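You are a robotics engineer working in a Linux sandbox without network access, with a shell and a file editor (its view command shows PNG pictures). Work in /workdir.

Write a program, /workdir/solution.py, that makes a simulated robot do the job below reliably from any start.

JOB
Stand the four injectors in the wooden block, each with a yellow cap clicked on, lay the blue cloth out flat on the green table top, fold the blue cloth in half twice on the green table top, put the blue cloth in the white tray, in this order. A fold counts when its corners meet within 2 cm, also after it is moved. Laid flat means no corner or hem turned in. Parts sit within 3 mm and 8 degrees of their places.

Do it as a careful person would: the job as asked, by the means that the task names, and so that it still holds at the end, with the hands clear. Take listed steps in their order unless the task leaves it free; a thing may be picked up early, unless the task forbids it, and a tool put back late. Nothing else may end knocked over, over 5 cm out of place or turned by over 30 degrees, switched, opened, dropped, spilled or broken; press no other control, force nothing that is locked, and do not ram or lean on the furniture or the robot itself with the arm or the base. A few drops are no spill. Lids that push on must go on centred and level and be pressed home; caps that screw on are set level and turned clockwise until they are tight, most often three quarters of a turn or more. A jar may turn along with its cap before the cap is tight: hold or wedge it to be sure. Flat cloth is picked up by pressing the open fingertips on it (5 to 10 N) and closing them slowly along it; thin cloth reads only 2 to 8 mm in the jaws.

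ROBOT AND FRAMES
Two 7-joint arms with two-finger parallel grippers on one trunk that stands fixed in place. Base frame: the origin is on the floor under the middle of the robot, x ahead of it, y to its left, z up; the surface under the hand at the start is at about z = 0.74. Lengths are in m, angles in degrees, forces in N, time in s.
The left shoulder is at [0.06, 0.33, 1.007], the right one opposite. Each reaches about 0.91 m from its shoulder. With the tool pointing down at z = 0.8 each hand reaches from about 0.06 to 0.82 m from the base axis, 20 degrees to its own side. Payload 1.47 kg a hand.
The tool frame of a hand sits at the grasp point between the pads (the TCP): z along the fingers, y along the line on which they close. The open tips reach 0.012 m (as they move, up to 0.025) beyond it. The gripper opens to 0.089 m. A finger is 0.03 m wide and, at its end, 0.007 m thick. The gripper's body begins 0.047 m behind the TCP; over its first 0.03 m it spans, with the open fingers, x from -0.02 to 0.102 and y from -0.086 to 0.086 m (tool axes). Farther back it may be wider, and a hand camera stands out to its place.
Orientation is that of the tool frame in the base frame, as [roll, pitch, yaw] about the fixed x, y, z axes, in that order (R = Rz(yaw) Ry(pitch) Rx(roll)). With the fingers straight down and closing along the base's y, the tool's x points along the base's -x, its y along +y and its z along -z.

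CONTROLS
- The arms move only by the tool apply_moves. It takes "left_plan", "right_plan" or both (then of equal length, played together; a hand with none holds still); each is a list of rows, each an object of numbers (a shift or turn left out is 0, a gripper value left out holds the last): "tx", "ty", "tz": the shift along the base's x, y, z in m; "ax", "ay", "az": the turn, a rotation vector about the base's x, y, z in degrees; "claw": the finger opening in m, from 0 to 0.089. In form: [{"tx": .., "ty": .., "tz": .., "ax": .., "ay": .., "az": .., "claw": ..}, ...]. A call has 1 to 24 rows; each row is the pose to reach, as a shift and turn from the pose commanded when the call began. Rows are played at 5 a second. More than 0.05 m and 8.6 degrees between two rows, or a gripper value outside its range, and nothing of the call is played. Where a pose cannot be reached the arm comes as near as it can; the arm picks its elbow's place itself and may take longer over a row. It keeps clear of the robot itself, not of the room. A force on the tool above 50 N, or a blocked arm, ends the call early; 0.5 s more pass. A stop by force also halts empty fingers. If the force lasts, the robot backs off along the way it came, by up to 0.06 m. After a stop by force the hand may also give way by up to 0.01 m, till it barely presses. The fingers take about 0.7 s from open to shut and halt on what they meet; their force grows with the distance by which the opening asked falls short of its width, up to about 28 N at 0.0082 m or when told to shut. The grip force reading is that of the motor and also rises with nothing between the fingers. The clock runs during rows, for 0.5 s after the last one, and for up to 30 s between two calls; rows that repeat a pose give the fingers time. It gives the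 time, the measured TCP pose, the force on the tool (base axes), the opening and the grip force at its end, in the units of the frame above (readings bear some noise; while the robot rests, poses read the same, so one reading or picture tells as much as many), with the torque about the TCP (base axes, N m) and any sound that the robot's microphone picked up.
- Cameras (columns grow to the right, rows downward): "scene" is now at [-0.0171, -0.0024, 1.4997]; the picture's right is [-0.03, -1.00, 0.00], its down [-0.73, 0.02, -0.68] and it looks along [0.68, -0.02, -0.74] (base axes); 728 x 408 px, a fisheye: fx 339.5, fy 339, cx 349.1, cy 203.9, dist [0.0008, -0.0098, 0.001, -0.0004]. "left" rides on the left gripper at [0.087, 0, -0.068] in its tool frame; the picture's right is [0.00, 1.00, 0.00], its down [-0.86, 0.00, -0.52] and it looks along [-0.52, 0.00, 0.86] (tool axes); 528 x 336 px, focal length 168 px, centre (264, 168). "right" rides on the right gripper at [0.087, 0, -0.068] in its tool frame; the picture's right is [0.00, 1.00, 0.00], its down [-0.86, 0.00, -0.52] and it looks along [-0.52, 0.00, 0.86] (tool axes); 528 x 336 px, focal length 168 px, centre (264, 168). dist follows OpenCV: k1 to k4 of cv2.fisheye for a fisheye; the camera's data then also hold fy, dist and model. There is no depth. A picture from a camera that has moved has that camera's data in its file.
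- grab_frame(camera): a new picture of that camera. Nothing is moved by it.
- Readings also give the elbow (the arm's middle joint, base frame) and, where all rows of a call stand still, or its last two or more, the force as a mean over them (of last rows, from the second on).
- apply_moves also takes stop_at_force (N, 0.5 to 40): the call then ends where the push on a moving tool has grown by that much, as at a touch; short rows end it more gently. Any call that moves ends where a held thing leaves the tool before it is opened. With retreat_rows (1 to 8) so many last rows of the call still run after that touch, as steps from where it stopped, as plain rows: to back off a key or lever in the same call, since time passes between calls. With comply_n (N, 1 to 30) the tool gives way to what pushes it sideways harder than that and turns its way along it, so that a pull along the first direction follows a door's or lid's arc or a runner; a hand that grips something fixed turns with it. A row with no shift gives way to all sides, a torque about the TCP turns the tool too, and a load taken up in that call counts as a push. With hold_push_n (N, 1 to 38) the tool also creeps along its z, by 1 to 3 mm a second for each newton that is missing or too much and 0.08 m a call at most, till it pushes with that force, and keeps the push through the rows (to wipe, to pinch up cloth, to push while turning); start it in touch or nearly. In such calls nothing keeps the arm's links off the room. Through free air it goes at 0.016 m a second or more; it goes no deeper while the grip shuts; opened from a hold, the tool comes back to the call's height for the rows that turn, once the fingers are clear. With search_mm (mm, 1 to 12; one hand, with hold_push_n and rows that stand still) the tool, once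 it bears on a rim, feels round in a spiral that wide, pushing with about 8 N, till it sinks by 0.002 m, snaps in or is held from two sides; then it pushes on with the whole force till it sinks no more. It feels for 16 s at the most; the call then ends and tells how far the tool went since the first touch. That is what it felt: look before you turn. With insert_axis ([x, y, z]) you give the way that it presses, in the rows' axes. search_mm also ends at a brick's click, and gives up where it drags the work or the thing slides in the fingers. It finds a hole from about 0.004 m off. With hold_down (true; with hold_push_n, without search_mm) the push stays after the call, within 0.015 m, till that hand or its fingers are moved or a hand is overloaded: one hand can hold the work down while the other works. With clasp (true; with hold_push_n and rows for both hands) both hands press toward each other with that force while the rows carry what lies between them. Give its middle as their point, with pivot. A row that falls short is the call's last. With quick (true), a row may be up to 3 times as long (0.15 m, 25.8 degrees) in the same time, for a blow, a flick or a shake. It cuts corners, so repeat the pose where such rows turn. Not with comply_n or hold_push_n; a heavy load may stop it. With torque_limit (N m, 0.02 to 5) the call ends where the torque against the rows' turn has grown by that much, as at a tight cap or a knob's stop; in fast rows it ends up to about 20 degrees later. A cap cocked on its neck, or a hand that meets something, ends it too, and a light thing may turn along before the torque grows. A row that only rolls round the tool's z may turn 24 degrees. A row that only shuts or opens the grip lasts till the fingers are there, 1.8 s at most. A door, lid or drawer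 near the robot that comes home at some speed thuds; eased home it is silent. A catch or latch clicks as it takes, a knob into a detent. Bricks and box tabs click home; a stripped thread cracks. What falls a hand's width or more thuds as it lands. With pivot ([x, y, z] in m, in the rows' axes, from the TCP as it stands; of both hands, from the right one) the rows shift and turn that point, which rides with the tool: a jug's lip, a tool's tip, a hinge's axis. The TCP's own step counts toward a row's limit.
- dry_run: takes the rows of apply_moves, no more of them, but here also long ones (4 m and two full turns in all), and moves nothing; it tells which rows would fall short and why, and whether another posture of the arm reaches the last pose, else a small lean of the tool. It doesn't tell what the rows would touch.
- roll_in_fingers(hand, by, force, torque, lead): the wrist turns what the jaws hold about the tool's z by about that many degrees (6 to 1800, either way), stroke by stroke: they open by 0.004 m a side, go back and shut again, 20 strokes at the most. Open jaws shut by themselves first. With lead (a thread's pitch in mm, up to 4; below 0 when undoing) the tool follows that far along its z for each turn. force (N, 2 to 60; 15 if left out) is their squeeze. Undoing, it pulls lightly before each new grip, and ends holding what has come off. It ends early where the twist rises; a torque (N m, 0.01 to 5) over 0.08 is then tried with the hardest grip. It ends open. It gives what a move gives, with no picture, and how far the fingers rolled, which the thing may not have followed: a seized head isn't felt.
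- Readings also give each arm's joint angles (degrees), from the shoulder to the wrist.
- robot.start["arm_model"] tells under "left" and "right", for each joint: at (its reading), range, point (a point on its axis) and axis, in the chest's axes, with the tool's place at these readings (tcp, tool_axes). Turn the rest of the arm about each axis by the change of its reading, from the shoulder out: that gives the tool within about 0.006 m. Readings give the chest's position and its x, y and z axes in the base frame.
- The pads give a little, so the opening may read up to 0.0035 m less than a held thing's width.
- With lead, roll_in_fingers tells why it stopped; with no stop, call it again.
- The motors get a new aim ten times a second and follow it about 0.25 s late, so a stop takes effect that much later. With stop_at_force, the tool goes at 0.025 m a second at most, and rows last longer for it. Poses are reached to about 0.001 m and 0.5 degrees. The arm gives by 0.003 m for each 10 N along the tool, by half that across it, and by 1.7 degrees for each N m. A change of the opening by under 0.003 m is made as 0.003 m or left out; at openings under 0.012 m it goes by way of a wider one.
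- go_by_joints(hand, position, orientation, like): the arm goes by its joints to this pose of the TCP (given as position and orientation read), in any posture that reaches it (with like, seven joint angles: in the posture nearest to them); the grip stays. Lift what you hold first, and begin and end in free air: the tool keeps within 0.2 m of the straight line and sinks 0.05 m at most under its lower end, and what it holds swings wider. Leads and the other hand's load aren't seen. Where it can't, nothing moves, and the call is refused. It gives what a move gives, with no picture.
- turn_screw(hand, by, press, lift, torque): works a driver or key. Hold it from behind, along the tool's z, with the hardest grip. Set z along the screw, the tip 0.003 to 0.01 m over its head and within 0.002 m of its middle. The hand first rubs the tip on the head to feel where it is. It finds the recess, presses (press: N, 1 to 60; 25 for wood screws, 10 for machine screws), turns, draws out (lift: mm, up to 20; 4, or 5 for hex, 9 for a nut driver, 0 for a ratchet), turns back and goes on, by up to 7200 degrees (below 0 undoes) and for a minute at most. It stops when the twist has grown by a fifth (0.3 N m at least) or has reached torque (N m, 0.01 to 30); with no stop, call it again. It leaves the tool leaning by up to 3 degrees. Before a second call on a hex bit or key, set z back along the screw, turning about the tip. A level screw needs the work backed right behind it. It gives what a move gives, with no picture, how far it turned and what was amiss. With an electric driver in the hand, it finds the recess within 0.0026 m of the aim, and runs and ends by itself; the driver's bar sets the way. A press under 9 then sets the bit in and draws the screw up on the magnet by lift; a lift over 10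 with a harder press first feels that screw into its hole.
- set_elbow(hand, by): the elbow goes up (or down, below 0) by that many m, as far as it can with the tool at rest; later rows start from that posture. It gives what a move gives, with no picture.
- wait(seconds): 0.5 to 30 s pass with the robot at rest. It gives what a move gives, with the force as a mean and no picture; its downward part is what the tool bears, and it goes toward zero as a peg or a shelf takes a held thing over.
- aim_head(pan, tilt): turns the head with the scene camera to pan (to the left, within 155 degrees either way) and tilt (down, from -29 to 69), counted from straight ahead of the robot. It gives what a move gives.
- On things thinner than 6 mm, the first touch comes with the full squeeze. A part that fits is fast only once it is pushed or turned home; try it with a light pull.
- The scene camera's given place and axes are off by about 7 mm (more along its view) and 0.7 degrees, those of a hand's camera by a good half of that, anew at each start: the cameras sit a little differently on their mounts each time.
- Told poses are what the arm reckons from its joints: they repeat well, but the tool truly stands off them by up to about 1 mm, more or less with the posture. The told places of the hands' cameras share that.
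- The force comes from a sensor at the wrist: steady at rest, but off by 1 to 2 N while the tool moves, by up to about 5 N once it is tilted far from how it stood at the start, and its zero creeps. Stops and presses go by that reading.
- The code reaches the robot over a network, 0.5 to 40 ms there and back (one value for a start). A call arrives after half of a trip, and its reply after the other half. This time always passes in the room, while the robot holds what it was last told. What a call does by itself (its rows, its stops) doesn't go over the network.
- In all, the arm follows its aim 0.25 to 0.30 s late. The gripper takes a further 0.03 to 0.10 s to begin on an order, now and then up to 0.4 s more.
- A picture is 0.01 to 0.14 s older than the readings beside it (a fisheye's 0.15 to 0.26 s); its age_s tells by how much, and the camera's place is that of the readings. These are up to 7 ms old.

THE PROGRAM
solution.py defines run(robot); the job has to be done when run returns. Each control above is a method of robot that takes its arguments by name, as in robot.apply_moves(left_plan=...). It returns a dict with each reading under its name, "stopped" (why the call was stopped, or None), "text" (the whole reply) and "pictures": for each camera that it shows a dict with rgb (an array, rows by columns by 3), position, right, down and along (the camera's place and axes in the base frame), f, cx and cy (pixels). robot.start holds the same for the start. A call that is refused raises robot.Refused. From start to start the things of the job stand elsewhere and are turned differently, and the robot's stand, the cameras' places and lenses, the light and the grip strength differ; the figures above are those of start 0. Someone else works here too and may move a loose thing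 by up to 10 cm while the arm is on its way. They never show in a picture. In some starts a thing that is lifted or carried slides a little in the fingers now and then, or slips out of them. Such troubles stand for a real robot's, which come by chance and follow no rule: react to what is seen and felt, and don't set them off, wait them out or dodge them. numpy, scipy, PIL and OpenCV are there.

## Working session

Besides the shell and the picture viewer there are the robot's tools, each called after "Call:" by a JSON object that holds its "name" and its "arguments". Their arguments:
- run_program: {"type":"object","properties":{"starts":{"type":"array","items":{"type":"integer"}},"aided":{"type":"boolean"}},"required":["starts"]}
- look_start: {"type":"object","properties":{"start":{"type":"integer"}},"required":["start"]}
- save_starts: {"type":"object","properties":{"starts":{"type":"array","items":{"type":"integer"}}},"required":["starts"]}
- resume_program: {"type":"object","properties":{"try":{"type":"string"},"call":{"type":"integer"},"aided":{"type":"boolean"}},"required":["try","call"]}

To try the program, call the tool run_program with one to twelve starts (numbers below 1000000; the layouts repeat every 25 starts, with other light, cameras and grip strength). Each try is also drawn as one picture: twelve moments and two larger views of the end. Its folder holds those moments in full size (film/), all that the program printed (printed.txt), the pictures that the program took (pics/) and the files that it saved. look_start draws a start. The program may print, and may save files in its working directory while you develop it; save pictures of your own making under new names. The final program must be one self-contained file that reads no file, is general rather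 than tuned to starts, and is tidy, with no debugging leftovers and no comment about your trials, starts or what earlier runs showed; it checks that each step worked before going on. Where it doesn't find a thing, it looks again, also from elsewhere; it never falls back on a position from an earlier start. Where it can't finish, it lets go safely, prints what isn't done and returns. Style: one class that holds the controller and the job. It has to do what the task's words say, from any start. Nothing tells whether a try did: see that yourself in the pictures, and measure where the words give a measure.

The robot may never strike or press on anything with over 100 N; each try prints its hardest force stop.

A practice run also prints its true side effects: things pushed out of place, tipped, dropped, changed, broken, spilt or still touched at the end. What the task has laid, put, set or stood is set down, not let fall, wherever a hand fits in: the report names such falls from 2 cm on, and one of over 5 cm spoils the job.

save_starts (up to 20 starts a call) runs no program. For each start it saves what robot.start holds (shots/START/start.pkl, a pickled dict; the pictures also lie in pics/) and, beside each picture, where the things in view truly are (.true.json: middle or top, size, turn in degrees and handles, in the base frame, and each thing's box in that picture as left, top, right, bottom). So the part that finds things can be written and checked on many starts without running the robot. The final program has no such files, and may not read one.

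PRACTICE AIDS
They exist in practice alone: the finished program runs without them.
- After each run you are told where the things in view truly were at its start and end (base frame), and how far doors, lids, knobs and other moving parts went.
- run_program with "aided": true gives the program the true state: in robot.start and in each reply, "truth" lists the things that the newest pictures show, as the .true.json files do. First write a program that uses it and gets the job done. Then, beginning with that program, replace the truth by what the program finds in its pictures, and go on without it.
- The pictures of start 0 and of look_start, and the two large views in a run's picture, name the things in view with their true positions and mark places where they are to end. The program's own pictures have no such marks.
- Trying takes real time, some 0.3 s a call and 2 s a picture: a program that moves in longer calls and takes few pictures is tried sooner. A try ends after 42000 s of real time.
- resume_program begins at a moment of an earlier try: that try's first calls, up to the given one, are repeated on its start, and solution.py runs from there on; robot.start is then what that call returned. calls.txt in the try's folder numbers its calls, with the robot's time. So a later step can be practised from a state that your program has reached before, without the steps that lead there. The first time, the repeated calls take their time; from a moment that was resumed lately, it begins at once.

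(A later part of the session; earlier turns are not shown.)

Call:
{"name": "run_program", "arguments": {"starts": [251,252,255,256,300,303,306,307,308,311,312,314], "aided": true}}

```text
start 251: the program ran to its end; ended at 1460 s after 656 calls; force stops 0; side effects: wiper is still touched; picture: runs/157_start251/film.png
truly, at the start (base frame, m): tested injector middle [0.57, 0.344, 0.802], turned -90.0 degrees; tested injector middle [0.57, 0.298, 0.802], turned -90.0 degrees; tested injector middle [0.57, 0.252, 0.802], turned -90.0 degrees; tested injector middle [0.57, 0.206, 0.802], turned -90.0 degrees; yellow dust cap middle [0.528, 0.278, 0.759], turned -95.0 degrees; yellow dust cap middle [0.529, 0.33, 0.759], turned 143.0 degrees; yellow dust cap middle [0.407, 0.355, 0.759], turned 63.0 degrees; blue cloth middle [0.413, -0.366, 0.757], its own corners [[0.519, -0.292, 0.741], [0.479, -0.402, 0.741], [0.343, -0.378, 0.741], [0.331, -0.284, 0.741]], 29% lying open; green table top top [0.67, 0.09, 0.74], turned -90.0 degrees; cloth tray top [0.74, 0.275, 0.744], turned -90.0 degrees; carrying block middle [0.472, 0.275, 0.777], turned -90.0 degrees; injector board middle [0.48, 0.275, 0.77], turned -90.0 degrees; orange t-shirt middle [0.463, 0.555, 0.783], its own corners (two of the hem, then the upper outer ends) [[0.344, 0.555, 0.749], [0.502, 0.571, 0.745], [0.364, 0.44, 0.756], [0.385, 0.636, 0.749]], the middle of its top edge [0.591, 0.484, 0.746], 14% lying open; laundry tray middle [0.47, 0.547, 0.762], turned -90.0 degrees
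truly, at the end (base frame, m): blue cloth middle [0.473, -0.069, 0.746], its own corners [[0.364, -0.147, 0.741], [0.402, -0.039, 0.752], [0.684, -0.051, 0.748], [0.526, -0.226, 0.741]], 54% lying open; green table top top [0.67, 0.09, 0.74], turned -90.0 degrees; cloth tray top [0.74, 0.275, 0.744], turned -90.0 degrees; red peg middle [0.685, -0.255, 0.746], turned -4.0 degrees; peg tin middle [0.795, -0.275, 0.755], turned 0.0 degrees; white tray middle [0.74, 0.275, 0.751], turned -90.0 degrees; injector board middle [0.48, 0.275, 0.77], turned -90.0 degrees

start 252: the program ran to its end; ended at 1266 s after 566 calls; force stops 0; side effects: wiper is still touched; picture: runs/157_start252/film.png
truly, at the start (base frame, m): tested injector middle [0.52, 0.394, 0.802], turned -90.0 degrees; tested injector middle [0.48, 0.324, 0.765], turned 97.0 degrees; tested injector middle [0.52, 0.302, 0.802], turned -90.0 degrees; tested injector middle [0.521, 0.179, 0.753], turned -173.0 degrees; yellow dust cap middle [0.368, 0.358, 0.759], turned 149.0 degrees; yellow dust cap middle [0.357, 0.415, 0.759], turned 63.0 degrees; yellow dust cap middle [0.311, 0.294, 0.759], turned 176.0 degrees; yellow dust cap middle [0.323, 0.23, 0.759], turned -57.0 degrees; blue cloth middle [0.406, -0.314, 0.758], its own corners [[0.52, -0.283, 0.758], [0.465, -0.36, 0.741], [0.354, -0.352, 0.741], [0.396, -0.221, 0.742]], 25% lying open; green table top top [0.62, 0.14, 0.74], turned -90.0 degrees; cloth tray top [0.728, 0.295, 0.744], turned -103.0 degrees; carrying block middle [0.422, 0.325, 0.777], turned -90.0 degrees; injector board middle [0.43, 0.325, 0.77], turned -90.0 degrees; orange t-shirt middle [0.413, 0.605, 0.783], its own corners (two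 of the hem, then the upper outer ends) [[0.294, 0.605, 0.749], [0.452, 0.621, 0.745], [0.314, 0.49, 0.756], [0.335, 0.686, 0.749]], the middle of its top edge [0.541, 0.534, 0.746], 14% lying open; red peg middle [0.635, -0.205, 0.746], turned -4.0 degrees; laundry tray middle [0.42, 0.597, 0.762], turned -90.0 degrees
truly, at the end (base frame, m): tested injector middle [0.52, 0.394, 0.802], turned -90.0 degrees; tested injector middle [0.48, 0.324, 0.765], turned 97.0 degrees; tested injector middle [0.52, 0.302, 0.802], turned -90.0 degrees; tested injector middle [0.563, 0.181, 0.753], turned 60.0 degrees; yellow dust cap middle [0.311, 0.294, 0.759], turned 176.0 degrees; blue cloth middle [0.461, -0.021, 0.744], its own corners [[0.334, -0.194, 0.745], [0.297, 0.12, 0.741], [0.597, 0.136, 0.743], [0.618, -0.148, 0.748]], 87% lying open; green table top top [0.62, 0.14, 0.74], turned -90.0 degrees; cloth tray top [0.728, 0.295, 0.744], turned -103.0 degrees; red peg middle [0.635, -0.205, 0.746], turned -4.0 degrees; yellow peg middle [0.635, -0.255, 0.746], turned 5.0 degrees; peg tin middle [0.745, -0.225, 0.755], turned 0.0 degrees; white tray middle [0.728, 0.295, 0.751], turned -103.0 degrees; injector board middle [0.43, 0.325, 0.77], turned -90.0 degrees; carrying block middle [0.422, 0.325, 0.777], turned -90.0 degrees

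start 255: the program ran to its end; ended at 1279 s after 571 calls; force stops 0; side effects: wiper is still touched; picture: runs/157_start255/film.png
truly, at the start (base frame, m): tested injector middle [0.57, 0.344, 0.802], turned -90.0 degrees; tested injector middle [0.57, 0.298, 0.802], turned -90.0 degrees; tested injector middle [0.57, 0.252, 0.802], turned -90.0 degrees; tested injector middle [0.57, 0.206, 0.802], turned -90.0 degrees; yellow dust cap middle [0.357, 0.352, 0.759], turned 44.0 degrees; yellow dust cap middle [0.392, 0.323, 0.759], turned -179.0 degrees; yellow dust cap middle [0.358, 0.251, 0.759], turned -65.0 degrees; yellow dust cap middle [0.534, 0.341, 0.759], turned -178.0 degrees; blue cloth middle [0.464, -0.365, 0.757], its own corners [[0.593, -0.367, 0.741], [0.509, -0.436, 0.741], [0.407, -0.371, 0.741], [0.472, -0.239, 0.741]], 30% lying open; green table top top [0.67, 0.09, 0.74], turned -90.0 degrees; cloth tray top [0.754, 0.264, 0.744], turned -95.0 degrees; carrying block middle [0.472, 0.275, 0.777], turned -90.0 degrees; injector board middle [0.48, 0.275, 0.77], turned -90.0 degrees
truly, at the end (base frame, m): tested injector middle [0.57, 0.344, 0.802], turned -90.0 degrees; tested injector middle [0.57, 0.298, 0.802], turned -90.0 degrees; tested injector middle [0.57, 0.252, 0.802], turned -90.0 degrees; tested injector middle [0.57, 0.206, 0.802], turned -90.0 degrees; yellow dust cap middle [0.357, 0.352, 0.759], turned 44.0 degrees; blue cloth middle [0.498, -0.063, 0.746], its own corners [[0.338, -0.214, 0.741], [0.464, 0.022, 0.762], [0.68, 0.017, 0.743], [0.405, 0.054, 0.759]], 51% lying open; green table top top [0.67, 0.09, 0.74], turned -90.0 degrees; cloth tray top [0.754, 0.264, 0.744],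 turned -95.0 degrees; carrying block middle [0.472, 0.275, 0.777], turned -90.0 degrees; injector board middle [0.48, 0.275, 0.77], turned -90.0 degrees; red peg middle [0.683, -0.267, 0.746], turned 7.0 degrees; white tray middle [0.754, 0.264, 0.751], turned -95.0 degrees; peg tin middle [0.795, -0.275, 0.755], turned 0.0 degrees; yellow peg middle [0.685, -0.305, 0.746], turned 5.0 degrees

start 256: the program ran to its end; ended at 1421 s after 636 calls; force stops 0; side effects: wiper is still touched; picture: runs/157_start256/film.png
truly, at the start (base frame, m): tested injector middle [0.283, 0.281, 0.765], turned 1.0 degrees; tested injector middle [0.47, 0.298, 0.802], turned -90.0 degrees; tested injector middle [0.431, 0.302, 0.765], turned -82.0 degrees; tested injector middle [0.29, 0.184, 0.764], turned 123.0 degrees; yellow dust cap middle [0.312, 0.333, 0.759], turned 59.0 degrees; yellow dust cap middle [0.48, 0.165, 0.747], turned -55.0 degrees; yellow dust cap middle [0.237, 0.203, 0.748], turned -90.0 degrees; yellow dust cap middle [0.251, 0.369, 0.759], turned -62.0 degrees; blue cloth middle [0.339, -0.38, 0.757], its own corners [[0.454, -0.371, 0.745], [0.395, -0.428, 0.741], [0.295, -0.393, 0.741], [0.236, -0.297, 0.741]], 29% lying open; green table top top [0.57, 0.09, 0.74], turned -90.0 degrees; cloth tray top [0.658, 0.263, 0.744], turned -88.0 degrees; carrying block middle [0.372, 0.275, 0.777], turned -90.0 degrees; injector board middle [0.38, 0.275, 0.77], turned -90.0 degrees; white tray middle [0.658, 0.263, 0.751], turned -88.0 degrees; orange t-shirt middle [0.363, 0.555, 0.783], its own corners (two of the hem, then the upper outer ends) [[0.244, 0.555, 0.749], [0.402, 0.571, 0.745], [0.264, 0.439, 0.756], [0.286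, 0.636, 0.749]], the middle of its top edge [0.491, 0.484, 0.746], 14% lying open; laundry tray middle [0.37, 0.547, 0.762], turned -90.0 degrees
truly, at the end (base frame, m): tested injector middle [0.283, 0.281, 0.765], turned 1.0 degrees; tested injector middle [0.47, 0.298, 0.802], turned -90.0 degrees; tested injector middle [0.431, 0.302, 0.765], turned -82.0 degrees; tested injector middle [0.29, 0.184, 0.764], turned 123.0 degrees; yellow dust cap middle [0.48, 0.165, 0.747], turned -55.0 degrees; yellow dust cap middle [0.237, 0.203, 0.748], turned -90.0 degrees; yellow dust cap middle [0.251, 0.369, 0.759], turned -62.0 degrees; blue cloth middle [0.396, -0.036, 0.747], its own corners [[0.352, 0.107, 0.741], [0.47, 0.047, 0.741], [0.434, -0.173, 0.741], [0.316, -0.054, 0.741]], 44% lying open; green table top top [0.57, 0.09, 0.74], turned -90.0 degrees; cloth tray top [0.658, 0.263, 0.744], turned -88.0 degrees; red peg middle [0.585, -0.255, 0.746], turned -4.0 degrees; carrying block middle [0.372, 0.275, 0.777], turned -90.0 degrees; injector board middle [0.38, 0.275, 0.77], turned -90.0 degrees; peg tin middle [0.695, -0.275, 0.755], turned 0.0 degrees; white tray middle [0.658, 0.263, 0.751], turned -88.0 degrees

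start 300: the program ran to its end; ended at 1511 s after 640 calls; force stops 0; side effects: wiper is still touched; picture: runs/157_start300/film.png
truly, at the start (base frame, m): tested injector middle [0.479, 0.44, 0.765], turned 80.0 degrees; tested injector middle [0.352, 0.429, 0.765], turned 96.0 degrees; tested injector middle [0.52, 0.402, 0.802], turned -90.0 degrees; tested injector middle [0.52, 0.356, 0.802], turned -90.0 degrees; yellow dust cap middle [0.3, 0.455, 0.759], turned 31.0 degrees; yellow dust cap middle [0.314, 0.287, 0.747], turned -14.0 degrees; yellow dust cap middle [0.359, 0.501, 0.759], turned -96.0 degrees; yellow dust cap middle [0.324, 0.373, 0.759], turned 127.0 degrees; blue cloth middle [0.406, -0.185, 0.763], its own corners [[0.502, -0.134, 0.741], [0.456, -0.232, 0.741], [0.359, -0.194, 0.801], [0.428, -0.095, 0.741]], 21% lying open; green table top top [0.62, 0.24, 0.74], turned -90.0 degrees; cloth tray top [0.719, 0.362, 0.744], turned -97.0 degrees; carrying block middle [0.422, 0.425, 0.777], turned -90.0 degrees; injector board middle [0.43, 0.425, 0.77], turned -90.0 degrees; orange t-shirt middle [0.413, 0.705, 0.783], its own corners (two of the hem, then the upper outer ends) [[0.294, 0.705, 0.749], [0.452, 0.721, 0.745], [0.314, 0.589, 0.756], [0.336, 0.786, 0.749]], the middle of its top edge [0.541, 0.634, 0.746], 14% lying open; laundry tray middle [0.42, 0.697, 0.762], turned -90.0 degrees; red peg middle [0.635, -0.105, 0.746], turned -4.0 degrees
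truly, at the end (base frame, m): tested injector middle [0.479, 0.44, 0.765], turned 80.0 degrees; tested injector middle [0.352, 0.429, 0.765], turned 96.0 degrees; tested injector middle [0.52, 0.402, 0.802], turned -90.0 degrees; tested injector middle [0.52, 0.356, 0.802], turned -90.0 degrees; yellow dust cap middle [0.3, 0.455, 0.759], turned 31.0 degrees; yellow dust cap middle [0.359, 0.501, 0.759], turned -96.0 degrees; blue cloth middle [0.425, 0.055, 0.848], its own corners [[0.461, 0.02, 0.741], [0.546, 0.106, 0.743], [0.564, 0.08, 0.95], [0.353, -0.033, 0.93]], 20% lying open; green table top top [0.62, 0.24, 0.74], turned -90.0 degrees; cloth tray top [0.719, 0.362, 0.744], turned -97.0 degrees; red peg middle [0.635, -0.105, 0.746], turned -4.0 degrees; yellow peg middle [0.635, -0.155, 0.746], turned 5.0 degrees; peg tin middle [0.745, -0.125, 0.755], turned 0.0 degrees; white tray middle [0.719, 0.362, 0.751], turned -97.0 degrees; carrying block middle [0.422, 0.425, 0.777], turned -90.0 degrees; injector board middle [0.43, 0.425, 0.77], turned -90.0 degrees

start 303: the program ran to its end; ended at 1528 s after 659 calls; force stops 0; side effects: none; picture: runs/157_start303/film.png
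truly, at the start (base frame, m): tested injector middle [0.525, 0.381, 0.784], turned -92.0 degrees; tested injector middle [0.354, 0.3, 0.765], turned 85.0 degrees; tested injector middle [0.52, 0.252, 0.802], turned -90.0 degrees; tested injector middle [0.478, 0.138, 0.753], turned -114.0 degrees; yellow dust cap middle [0.311, 0.306, 0.759], turned 75.0 degrees; yellow dust cap middle [0.28, 0.247, 0.749], turned 88.0 degrees; yellow dust cap middle [0.285, 0.384, 0.748], turned 47.0 degrees; yellow dust cap middle [0.306, 0.201, 0.759], turned -95.0 degrees; blue cloth middle [0.438, -0.408, 0.759], its own corners [[0.553, -0.39, 0.76], [0.475, -0.46, 0.741], [0.375, -0.437, 0.741], [0.451, -0.324, 0.744]], 23% lying open; green table top top [0.62, 0.09, 0.74], turned -90.0 degrees; cloth tray top [0.695, 0.215, 0.744], turned -92.0 degrees; carrying block middle [0.422, 0.275, 0.777], turned -90.0 degrees; red peg middle [0.635, -0.255, 0.746], turned -4.0 degrees; yellow peg middle [0.635, -0.305, 0.746], turned 5.0 degrees; injector board middle [0.43, 0.275, 0.77], turned -90.0 degrees; peg tin middle [0.745, -0.275, 0.755], turned 0.0 degrees
truly, at the end (base frame, m): tested injector middle [0.525, 0.381, 0.784], turned -92.0 degrees; tested injector middle [0.354, 0.3, 0.765], turned 85.0 degrees; tested injector middle [0.52, 0.252, 0.802], turned -90.0 degrees; tested injector middle [0.478, 0.138, 0.753], turned -114.0 degrees; yellow dust cap middle [0.28, 0.247, 0.749], turned 88.0 degrees; yellow dust cap middle [0.306, 0.201, 0.759], turned -95.0 degrees; blue cloth middle [0.437, -0.069, 0.747], its own corners [[0.425, -0.245, 0.741], [0.305, -0.009, 0.741], [0.361, 0.038, 0.741], [0.63, -0.044, 0.741]], 72% lying open; green table top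 top [0.62, 0.09, 0.74], turned -90.0 degrees; cloth tray top [0.695, 0.215, 0.744], turned -92.0 degrees; orange t-shirt middle [0.412, 0.557, 0.783], its own corners (two of the hem, then the upper outer ends) [[0.294, 0.556, 0.749], [0.451, 0.573, 0.745], [0.315, 0.44, 0.756], [0.335, 0.637, 0.749]], the middle of its top edge [0.541, 0.486, 0.746], 14% lying open; laundry tray middle [0.42, 0.548, 0.762], turned -90.0 degrees; carrying block middle [0.422, 0.275, 0.777], turned -90.0 degrees; injector board middle [0.43, 0.275, 0.77], turned -90.0 degrees

start 306: the program ran to its end; ended at 1455 s after 648 calls; force stops 0; side effects: none; picture: runs/157_start306/film.png
truly, at the start (base frame, m): tested injector middle [0.283, 0.281, 0.765], turned 1.0 degrees; tested injector middle [0.47, 0.298, 0.802], turned -90.0 degrees; tested injector middle [0.431, 0.302, 0.765], turned -82.0 degrees; tested injector middle [0.29, 0.184, 0.764], turned 123.0 degrees; yellow dust cap middle [0.312, 0.333, 0.759], turned 59.0 degrees; yellow dust cap middle [0.48, 0.165, 0.747], turned -55.0 degrees; yellow dust cap middle [0.237, 0.203, 0.748], turned -90.0 degrees; yellow dust cap middle [0.251, 0.369, 0.759], turned -62.0 degrees; blue cloth middle [0.339, -0.38, 0.757], its own corners [[0.454, -0.371, 0.745], [0.395, -0.428, 0.741], [0.295, -0.393, 0.741], [0.236, -0.297, 0.741]], 29% lying open; green table top top [0.57, 0.09, 0.74], turned -90.0 degrees; cloth tray top [0.658, 0.263, 0.744], turned -88.0 degrees; carrying block middle [0.372, 0.275, 0.777], turned -90.0 degrees; red peg middle [0.585, -0.255, 0.746], turned -4.0 degrees; injector board middle [0.38, 0.275, 0.77], turned -90.0 degrees; yellow peg middle [0.585, -0.305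, 0.746], turned 5.0 degrees; peg tin middle [0.695, -0.275, 0.755], turned 0.0 degrees
truly, at the end (base frame, m): tested injector middle [0.283, 0.281, 0.765], turned 1.0 degrees; tested injector middle [0.47, 0.298, 0.802], turned -90.0 degrees; tested injector middle [0.431, 0.302, 0.765], turned -82.0 degrees; tested injector middle [0.29, 0.184, 0.764], turned 123.0 degrees; yellow dust cap middle [0.312, 0.333, 0.759], turned 59.0 degrees; yellow dust cap middle [0.48, 0.165, 0.747], turned -55.0 degrees; yellow dust cap middle [0.237, 0.203, 0.748], turned -90.0 degrees; yellow dust cap middle [0.251, 0.369, 0.759], turned -62.0 degrees; blue cloth middle [0.354, -0.074, 0.75], its own corners [[0.373, -0.011, 0.741], [0.343, -0.143, 0.741], [0.303, -0.237, 0.749], [0.323, 0.021, 0.741]], 40% lying open; green table top top [0.57, 0.09, 0.74], turned -90.0 degrees; cloth tray top [0.658, 0.263, 0.744], turned -88.0 degrees; orange t-shirt middle [0.363, 0.555, 0.783], its own corners (two of the hem, then the upper outer ends) [[0.244, 0.555, 0.749], [0.402, 0.571, 0.745], [0.264, 0.439, 0.756], [0.286, 0.636, 0.749]], the middle of its top edge [0.491, 0.484, 0.746], 14% lying open; laundry tray middle [0.37, 0.547, 0.762], turned -90.0 degrees; carrying block middle [0.372, 0.275, 0.777], turned -90.0 degrees; red peg middle [0.585, -0.255, 0.746], turned -4.0 degrees; injector board middle [0.38, 0.275, 0.77], turned -90.0 degrees

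start 307: the program ran to its end; ended at 1394 s after 612 calls; force stops 0; side effects: none; picture: runs/157_start307/film.png
truly, at the start (base frame, m): tested injector middle [0.526, 0.408, 0.764], turned 25.0 degrees; tested injector middle [0.57, 0.348, 0.802], turned -90.0 degrees; tested injector middle [0.57, 0.302, 0.802], turned -90.0 degrees; tested injector middle [0.57, 0.256, 0.802], turned -90.0 degrees; yellow dust cap middle [0.361, 0.404, 0.759], turned 56.0 degrees; yellow dust cap middle [0.417, 0.417, 0.759], turned -14.0 degrees; yellow dust cap middle [0.423, 0.34, 0.759], turned 6.0 degrees; yellow dust cap middle [0.529, 0.365, 0.759], turned -113.0 degrees; blue cloth middle [0.448, -0.348, 0.76], its own corners [[0.546, -0.312, 0.741], [0.493, -0.415, 0.741], [0.369, -0.354, 0.741], [0.491, -0.298, 0.786]], 24% lying open; green table top top [0.67, 0.14, 0.74], turned -90.0 degrees; cloth tray top [0.778, 0.266, 0.744], turned -104.0 degrees; carrying block middle [0.472, 0.325, 0.777], turned -90.0 degrees; injector board middle [0.48, 0.325, 0.77], turned -90.0 degrees; red peg middle [0.685, -0.205, 0.746], turned -4.0 degrees; orange t-shirt middle [0.463, 0.606, 0.783], its own corners (two of the hem, then the upper outer ends) [[0.344, 0.606, 0.749], [0.502, 0.622, 0.745], [0.364, 0.49, 0.756], [0.385, 0.687, 0.749]], the middle of its top edge [0.591, 0.534, 0.746], 14% lying open; yellow peg middle [0.685, -0.255, 0.746], turned 5.0 degrees
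truly, at the end (base frame, m): tested injector middle [0.526, 0.408, 0.764], turned 25.0 degrees; tested injector middle [0.57, 0.348, 0.802], turned -90.0 degrees; tested injector middle [0.57, 0.302, 0.802], turned -90.0 degrees; tested injector middle [0.57, 0.256, 0.802], turned -90.0 degrees; yellow dust cap middle [0.361, 0.404, 0.759], turned 56.0 degrees; yellow dust cap middle [0.417, 0.417, 0.759], turned -14.0 degrees; yellow dust cap middle [0.423, 0.34, 0.759], turned 6.0 degrees; blue cloth middle [0.533, -0.009, 0.748], its own corners [[0.575, -0.187, 0.746], [0.348, 0.015, 0.741], [0.616, 0.093, 0.741], [0.517, 0.005, 0.741]], 50% lying open; green table top top [0.67, 0.14, 0.74], turned -90.0 degrees; cloth tray top [0.778, 0.266, 0.744], turned -104.0 degrees; red peg middle [0.685, -0.205, 0.746], turned -4.0 degrees; yellow peg middle [0.685, -0.255, 0.746], turned 5.0 degrees; carrying block middle [0.472, 0.325, 0.777], turned -90.0 degrees; white tray middle [0.778, 0.266, 0.751], turned -104.0 degrees; injector board middle [0.48, 0.325, 0.77], turned -90.0 degrees

start 308: the program ran to its end; ended at 1432 s after 623 calls; force stops 0; side effects: none; picture: runs/157_start308/film.png
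truly, at the start (base frame, m): tested injector middle [0.498, 0.36, 0.765], turned 11.0 degrees; tested injector middle [0.67, 0.348, 0.802], turned -90.0 degrees; tested injector middle [0.67, 0.302, 0.802], turned -90.0 degrees; tested injector middle [0.67, 0.256, 0.802], turned -90.0 degrees; yellow dust cap middle [0.45, 0.322, 0.759], turned -179.0 degrees; yellow dust cap middle [0.485, 0.238, 0.759], turned 19.0 degrees; yellow dust cap middle [0.436, 0.252, 0.747], turned -178.0 degrees; blue cloth middle [0.559, -0.36, 0.761], its own corners [[0.61, -0.28, 0.741], [0.6, -0.404, 0.741], [0.508, -0.378, 0.741], [0.596, -0.277, 0.748]], 20% lying open; green table top top [0.77, 0.14, 0.74], turned -90.0 degrees; cloth tray top [0.84, 0.325, 0.744], turned -90.0 degrees; carrying block middle [0.572, 0.325, 0.777], turned -90.0 degrees; injector board middle [0.58, 0.325, 0.77], turned -90.0 degrees
truly, at the end (base frame, m): tested injector middle [0.498, 0.36, 0.765], turned 11.0 degrees; tested injector middle [0.67, 0.348, 0.802], turned -90.0 degrees; tested injector middle [0.67, 0.302, 0.802], turned -90.0 degrees; tested injector middle [0.67, 0.256, 0.802], turned -90.0 degrees; yellow dust cap middle [0.436, 0.252, 0.747], turned -178.0 degrees; blue cloth middle [0.646, -0.009, 0.748], its own corners [[0.468, 0.032, 0.741], [0.731, 0.159, 0.741], [0.753, -0.148, 0.741], [0.717, -0.094, 0.741]], 56% lying open; green table top top [0.77, 0.14, 0.74], turned -90.0 degrees; cloth tray top [0.84, 0.325, 0.744], turned -90.0 degrees; carrying block middle [0.572, 0.325, 0.777], turned -90.0 degrees; injector board middle [0.58, 0.325, 0.77], turned -90.0 degrees; orange t-shirt middle [0.563, 0.605, 0.783], its own corners (two of the hem, then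 the upper outer ends) [[0.444, 0.605, 0.749], [0.602, 0.621, 0.745], [0.464, 0.49, 0.756], [0.485, 0.686, 0.749]], the middle of its top edge [0.691, 0.534, 0.746], 14% lying open; laundry tray middle [0.57, 0.597, 0.762], turned -90.0 degrees

start 311: the program ran to its end; ended at 1527 s after 643 calls; force stops 2, the hardest at 64 N; side effects: none; picture: runs/157_start311/film.png
truly, at the start (base frame, m): tested injector middle [0.677, 0.341, 0.752], turned 91.0 degrees; tested injector middle [0.67, 0.248, 0.802], turned -90.0 degrees; tested injector middle [0.67, 0.202, 0.802], turned -90.0 degrees; tested injector middle [0.67, 0.156, 0.802], turned -90.0 degrees; yellow dust cap middle [0.447, 0.177, 0.759], turned 176.0 degrees; yellow dust cap middle [0.49, 0.166, 0.759], turned 89.0 degrees; yellow dust cap middle [0.461, 0.332, 0.748], turned -179.0 degrees; blue cloth middle [0.591, -0.407, 0.761], its own corners [[0.66, -0.324, 0.754], [0.65, -0.444, 0.741], [0.528, -0.422, 0.741], [0.621, -0.36, 0.777]], 20% lying open; green table top top [0.77, 0.04, 0.74], turned -90.0 degrees; cloth tray top [0.87, 0.183, 0.744], turned -102.0 degrees; carrying block middle [0.572, 0.225, 0.777], turned -90.0 degrees; injector board middle [0.58, 0.225, 0.77], turned -90.0 degrees; orange t-shirt middle [0.563, 0.509, 0.783], its own corners (two of the hem, then the upper outer ends) [[0.444, 0.508, 0.749], [0.601, 0.526, 0.745], [0.467, 0.391, 0.757], [0.484, 0.589, 0.749]], the middle of its top edge [0.692, 0.44, 0.746], 14% lying open; laundry tray middle [0.57, 0.501, 0.762], turned -89.0 degrees
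truly, at the end (base frame, m): tested injector middle [0.677, 0.341, 0.752], turned 91.0 degrees; tested injector middle [0.67, 0.248, 0.802], turned -90.0 degrees; tested injector middle [0.67, 0.202, 0.802], turned -90.0 degrees; tested injector middle [0.67, 0.156, 0.802], turned -90.0 degrees; yellow dust cap middle [0.447, 0.177, 0.759], turned 176.0 degrees; yellow dust cap middle [0.49, 0.166, 0.759], turned 89.0 degrees; blue cloth middle [0.604, -0.12, 0.749], its own corners [[0.535, -0.297, 0.747], [0.613, -0.136, 0.741], [0.668, 0.063, 0.741], [0.659, -0.06, 0.741]], 38% lying open; green table top top [0.77, 0.04, 0.74], turned -90.0 degrees; cloth tray top [0.87, 0.183, 0.744], turned -102.0 degrees; carrying block middle [0.572, 0.225, 0.777], turned -90.0 degrees; red peg middle [0.785, -0.305, 0.746], turned -4.0 degrees; injector board middle [0.58, 0.225, 0.77], turned -90.0 degrees; peg tin middle [0.895, -0.325, 0.755], turned 0.0 degrees; white tray middle [0.87, 0.183, 0.751], turned -102.0 degrees

start 312: the program ran to its end; ended at 1310 s after 581 calls; force stops 0; side effects: wiper is still touched; picture: runs/157_start312/film.png
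truly, at the start (base frame, m): tested injector middle [0.52, 0.394, 0.802], turned -90.0 degrees; tested injector middle [0.481, 0.396, 0.764], turned -161.0 degrees; tested injector middle [0.461, 0.345, 0.764], turned 0.0 degrees; tested injector middle [0.479, 0.264, 0.781], turned -53.0 degrees; yellow dust cap middle [0.346, 0.268, 0.759], turned -115.0 degrees; yellow dust cap middle [0.331, 0.433, 0.748], turned 0.0 degrees; yellow dust cap middle [0.31, 0.193, 0.747], turned -105.0 degrees; yellow dust cap middle [0.372, 0.409, 0.759], turned -101.0 degrees; blue cloth middle [0.448, -0.339, 0.76], its own corners [[0.555, -0.309, 0.747], [0.512, -0.403, 0.741], [0.357, -0.345, 0.741], [0.446, -0.255, 0.748]], 24% lying open; green table top top [0.62, 0.14, 0.74], turned -90.0 degrees; cloth tray top [0.723, 0.309, 0.744], turned -85.0 degrees; carrying block middle [0.418, 0.325, 0.777], turned -91.0 degrees; red peg middle [0.635, -0.205, 0.746], turned -4.0 degrees; yellow peg middle [0.635, -0.255, 0.746], turned 5.0 degrees; injector board middle [0.43, 0.325, 0.77], turned -90.0 degrees; peg tin middle [0.745, -0.225, 0.755], turned 0.0 degrees
truly, at the end (base frame, m): tested injector middle [0.52, 0.394, 0.802], turned -90.0 degrees; tested injector middle [0.481, 0.396, 0.764], turned -161.0 degrees; tested injector middle [0.461, 0.345, 0.764], turned 0.0 degrees; tested injector middle [0.479, 0.264, 0.781], turned -53.0 degrees; yellow dust cap middle [0.346, 0.268, 0.759], turned -115.0 degrees; yellow dust cap middle [0.31, 0.193, 0.747], turned -105.0 degrees; yellow dust cap middle [0.372, 0.409, 0.759], turned -101.0 degrees; blue cloth middle [0.443, -0.032, 0.967], its own corners [[0.431, 0.064, 0.831], [0.405, -0.138, 0.973],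 [0.377, -0.146, 0.919], [0.457, 0.071, 0.959]], 23% lying open; green table top top [0.62, 0.14, 0.74], turned -90.0 degrees; cloth tray top [0.723, 0.309, 0.744], turned -85.0 degrees; red peg middle [0.635, -0.205, 0.746], turned -4.0 degrees; carrying block middle [0.418, 0.325, 0.777], turned -91.0 degrees; yellow peg middle [0.635, -0.255, 0.746], turned 5.0 degrees; injector board middle [0.43, 0.325, 0.77], turned -90.0 degrees; peg tin middle [0.745, -0.225, 0.755], turned 0.0 degrees; white tray middle [0.723, 0.309, 0.751], turned -85.0 degrees

start 314: the program ran to its end; ended at 1397 s after 629 calls; force stops 0; side effects: none; picture: runs/157_start314/film.png
truly, at the start (base frame, m): tested injector middle [0.57, 0.344, 0.802], turned -90.0 degrees; tested injector middle [0.398, 0.389, 0.753], turned -93.0 degrees; tested injector middle [0.539, 0.275, 0.764], turned 29.0 degrees; tested injector middle [0.541, 0.331, 0.764], turned -121.0 degrees; yellow dust cap middle [0.396, 0.32, 0.759], turned -52.0 degrees; yellow dust cap middle [0.352, 0.303, 0.759], turned -93.0 degrees; yellow dust cap middle [0.385, 0.252, 0.759], turned -90.0 degrees; blue cloth middle [0.466, -0.377, 0.759], its own corners [[0.584, -0.356, 0.76], [0.52, -0.441, 0.741], [0.421, -0.38, 0.741], [0.467, -0.29, 0.756]], 25% lying open; green table top top [0.67, 0.09, 0.74], turned -90.0 degrees; cloth tray top [0.77, 0.208, 0.744], turned -103.0 degrees; carrying block middle [0.469, 0.275, 0.777], turned -90.0 degrees; injector board middle [0.48, 0.275, 0.77], turned -90.0 degrees; orange t-shirt middle [0.463, 0.556, 0.783], its own corners (two of the hem, then the upper outer ends) [[0.344, 0.556, 0.749], [0.502, 0.572, 0.745], [0.364, 0.44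, 0.756], [0.386, 0.637, 0.749]], the middle of its top edge [0.591, 0.484, 0.746], 14% lying open; laundry tray middle [0.47, 0.548, 0.762], turned -90.0 degrees; red peg middle [0.685, -0.255, 0.746], turned -4.0 degrees; white tray middle [0.77, 0.208, 0.751], turned -103.0 degrees
truly, at the end (base frame, m): tested injector middle [0.57, 0.344, 0.802], turned -90.0 degrees; tested injector middle [0.398, 0.389, 0.753], turned -93.0 degrees; tested injector middle [0.539, 0.275, 0.764], turned 29.0 degrees; tested injector middle [0.541, 0.331, 0.764], turned -121.0 degrees; yellow dust cap middle [0.396, 0.32, 0.759], turned -52.0 degrees; yellow dust cap middle [0.352, 0.303, 0.759], turned -93.0 degrees; yellow dust cap middle [0.385, 0.252, 0.759], turned -90.0 degrees; yellow dust cap middle [0.588, 0.251, 0.759], turned -157.0 degrees; blue cloth middle [0.528, -0.06, 0.743], its own corners [[0.352, -0.19, 0.741], [0.419, 0.115, 0.742], [0.61, 0.059, 0.741], [0.657, -0.223, 0.751]], 84% lying open; green table top top [0.67, 0.09, 0.74], turned -90.0 degrees; cloth tray top [0.77, 0.208, 0.744], turned -103.0 degrees; orange t-shirt middle [0.463, 0.556, 0.783], its own corners (two of the hem, then the upper outer ends) [[0.344, 0.556, 0.749], [0.502, 0.572, 0.745], [0.364, 0.44, 0.756], [0.386, 0.637, 0.749]], the middle of its top edge [0.591, 0.484, 0.746], 14% lying open; laundry tray middle [0.47, 0.548, 0.762], turned -90.0 degrees; carrying block middle [0.469, 0.275, 0.777], turned -90.0 degrees; red peg middle [0.685, -0.255, 0.746], turned -4.0 degrees; yellow peg middle [0.685, -0.305, 0.746], turned 5.0 degrees
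```

```bash
cd /workdir; ./h.sh 157; grep -h -A12 '^>>' runs/157*/log.txt | grep -E 'Error|Trouble' | sort | uniq -c
```

```text
251 
  #207 m1 7/2  76.5 w 5.9 a-5.1 r210 
  #262 m1 9/77  70.8 w 8.0 a0.6 r192 
  #317 m1 10/73  71.0 w 8.0 a1.0 r194 S45(34,-30)(6,-13)(14,8) m2 16 [n14 s20 a17 wr0.17 fl1] S47(34,-33)(7,-13)(10,1) m2 18 [n15 s12 a9 wr0.11 fl1] S48(-35,33)(-28,19)(-25,33) m2 16 [n14 s14 a9 wr0.11 fl0] S48(-36,32)(-28,20)(-26,34) m2 15 [n15 s12 a9 wr0.12 fl1] fold False if s.n>s.limit or time.time()>s.until: r RuntimeError: call limit DONE 657
252 
  #230 m1 6/3  84.4 w 3.5 a-5.3 r196 
  #285 m1 12/10  84.4 w 3.5 a-3.5 r195 S53(37,-25)(-6,0)(-5,7) m2 8 [n0 s9 a0 wr0.36 fl1] fold True | TRAY sp28 S56(-46,18)(-50,18)(-52,20) m 22 [n0 s0 a0 wr0.30 fl1] S56(45,-18)(-4,1)(-7,3) m2 21 [n0 s0 a0 wr0.29 fl1] tray True if s.n>s.limit or time.time()>s.until: r RuntimeError: call limit DONE 567
255 
  #228 m1 6/4  83.4 w 4.0 a1.4 r198 S12(-5,-9)(-4,-11)(-3,-6) m2 6 [n0 s0 a9 wr0.11 fl1] fold True | TRAY sp27 S5(-1,0)(1,-3)(1,-1) m 18 [n0 s0 a0 wr0.06 fl1] S6(-1,0)(2,-4)(1,-3) m2 15 [n0 s0 a0 wr0.06 fl1] tray True if s.n>s.limit or time.time()>s.until: r RuntimeError: call limit DONE 572
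256 
  #349 m1 9/3  85.9 w 11.6 a5.8 r220 
  #405 m1 7/7  87.6 w 3.2 a8.2 r213 
  #460 m1 7/10  81.3 w 3.2 a-4.0 r195 S19(13,10)(0,-4)(1,-1) m2 6 [n0 s0 a0 wr0.15 fl1] fold True | TRAY sp27 S14(0,13)(2,-1)(1,1) m 12 [n0 s0 a0 wr0.05 fl1] S14(0,13)(2,-1)(0,1) m2 14 [n0 s0 a0 wr0.05 fl1] tray True if s.n>s.limit or time.time()>s.until: r RuntimeError: call limit DONE 637
300 
  #373 m1 4/2  81.3 w 3.5 a0.1 r198 S15(-3,-13)(-2,-12)(2,-14) m2 9 [n13 s0 a9 wr0.35 fl1] fold True | TRAY sp27 S11(2,3)(2,5)(9,4) m 11 [n0 s9 a9 wr0.11 fl1] S11(10,-2)(1,3)(2,6) m2 11 [n0 s0 a9 wr0.08 fl1] tray True if s.n>s.limit or time.time()>s.until: r RuntimeError: call limit DONE 641
303 
  #443 m1 5/2  89.0 w 4.0 a1.4 r201 S18(-5,-11)(0,-17)(-1,-13) m2 8 [n10 s0 a9 wr0.12 fl1] fold True | TRAY sp29 S15(2,-7)(8,-8)(7,-8) m 28 [n0 s0 a0 wr0.09 fl1] S14(1,-4)(7,-11)(5,-12) m2 14 [n8 s0 a0 wr0.09 fl1] tray True if s.n>s.limit or time.time()>s.until: r RuntimeError: call limit DONE 660
306 
  #387 m1 7/4  86.1 w 4.1 a2.9 r199 S26(-2,-7)(-2,-11)(8,10) m2 11 [n19 s20 a11 wr0.24 fl1] S21(-2,-7)(-1,-10)(5,9) m2 9 [n17 s19 a12 wr0.14 fl1] S15(-2,-7)(-1,-11)(2,2) m2 8 [n10 s12 a0 wr0.10 fl1] S16(-2,-7)(-2,-11)(2,3) m2 10 [n13 s13 a0 wr0.11 fl1] fold True | TRAY sp21 S25(2,-5)(5,-7)(-5,14) m 10 [n19 s19 a0 wr0.12 fl1] S16(2,-4)(6,-6)(0,4) m2 10 [n0 s9 a0 wr0.08 fl1] tray True if s.n>s.limit or time.time()>s.until: r RuntimeError: call limit DONE 649
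307 
  #302 m1 18/4  81.5 w 6.0 a-0.3 r202 S13(-9,-9)(-10,-7)(-7,0) m2 8 [n0 s9 a0 wr0.16 fl1] fold True | TRAY sp22 S10(-3,0)(-4,2)(-2,9) m 12 [n0 s9 a0 wr0.06 fl1] S7(-3,0)(-5,2)(-4,4) m2 16 [n0 s0 a0 wr0.06 fl1] tray True if s.n>s.limit or time.time()>s.until: r RuntimeError: call limit DONE 613
308 
  #351 m1 5/3  89.0 w 4.0 a-2.7 r203 S13(-4,-11)(-6,-11)(-2,-10) m2 8 [n0 s0 a0 wr0.24 fl1] fold True | TRAY sp15 S10(0,4)(-3,4)(0,7) m 13 [n0 s9 a0 wr0.11 fl1] S7(-3,1)(-4,1)(-3,3) m2 15 [n0 s0 a0 wr0.12 fl1] tray True if s.n>s.limit or time.time()>s.until: r RuntimeError: call limit DONE 624
311 
  #242 m1 5/5  85.7 w 3.8 a-3.6 r196 S14(-7,0)(-7,-3)(-6,3) m2 6 [n0 s0 a0 wr0.09 fl1] fold True | TRAY sp27 S21(-4,4)(-5,8)(-4,16) m 15 [n0 s14 a0 wr0.08 fl1] S20(-5,4)(-6,4)(-4,9) m2 14 [n0 s9 a9 wr0.07 fl1] tray True if s.n>s.limit or time.time()>s.until: r RuntimeError: call limit DONE 644
312 
  #219 m1 7/1  89.0 w 3.5 a-1.0 r201 S12(-4,-10)(-2,-11)(-2,-8) m2 6 [n9 s0 a9 wr0.23 fl1] fold True | TRAY sp27 S12(2,-1)(3,0)(1,6) m 12 [n0 s9 a0 wr0.16 fl1] S8(2,-2)(3,0)(1,1) m2 11 [n0 s0 a0 wr0.14 fl1] tray True if s.n>s.limit or time.time()>s.until: r RuntimeError: call limit DONE 582
314 
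  #349 m1 5/3  82.2 w 4.1 a-0.9 r201 S13(-1,-11)(-3,-11)(1,-10) m2 6 [n13 s0 a9 wr0.16 fl1] fold True | TRAY sp26 S10(3,2)(2,3)(8,3) m 12 [n0 s9 a9 wr0.10 fl1] S10(4,2)(2,2)(8,2) m2 10 [n0 s0 a9 wr0.11 fl1] tray True if s.n>s.limit or time.time()>s.until: r RuntimeError: call limit DONE 630
```

```bash
cd /workdir; ls; wc -l dev/[01]*.py; cat dev/build.py; cat b.sh
```

```text
__pycache__
all.sh
b.sh
cl.sh
cm.sh
data
dev
dev_old
f2.sh
f3.sh
fo.sh
g.sh
h.sh
km.sh
last.sh
lg.sh
lg2.sh
mm.sh
p2.sh
pc.sh
pics
pv.sh
pw.sh
q.sh
q.txt
runs
shots
sm.sh
solution.py
sp.sh
start0
tab.py
v.sh
w.sh
x.sh
y.sh
z.sh
    98 dev/00_head.py
   119 dev/02_pictures.py
   100 dev/03_shapes.py
   348 dev/04_finding.py
   131 dev/05_planning.py
   157 dev/06_cloth.py
   228 dev/10_motion.py
   167 dev/11_looking.py
   166 dev/12_handling.py
   237 dev/13_injectors.py
   313 dev/14_cloth.py
   247 dev/15_folding.py
  2311 total
import sys,glob
parts=sorted(glob.glob('/workdir/dev/[0-9][0-9]_*.py'))
s=''.join(open(p).read() for p in parts)
if len(sys.argv)>1:
    s=s.replace('\ndef run(robot):','\ndef run_final(robot):')
    s+='\n'+open('/workdir/dev/dbg.py').read()+'\n'+open(sys.argv[1]).read()
open('/workdir/solution.py','w').write(s)
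open('/workdir/dev/built.py','w').write(s)
#!/bin/bash
cd /workdir; (cat dev/ecommon.py; echo; cat "$@") > /tmp/x.py; python3 dev/build.py /tmp/x.py; python3 -m py_compile solution.py
```

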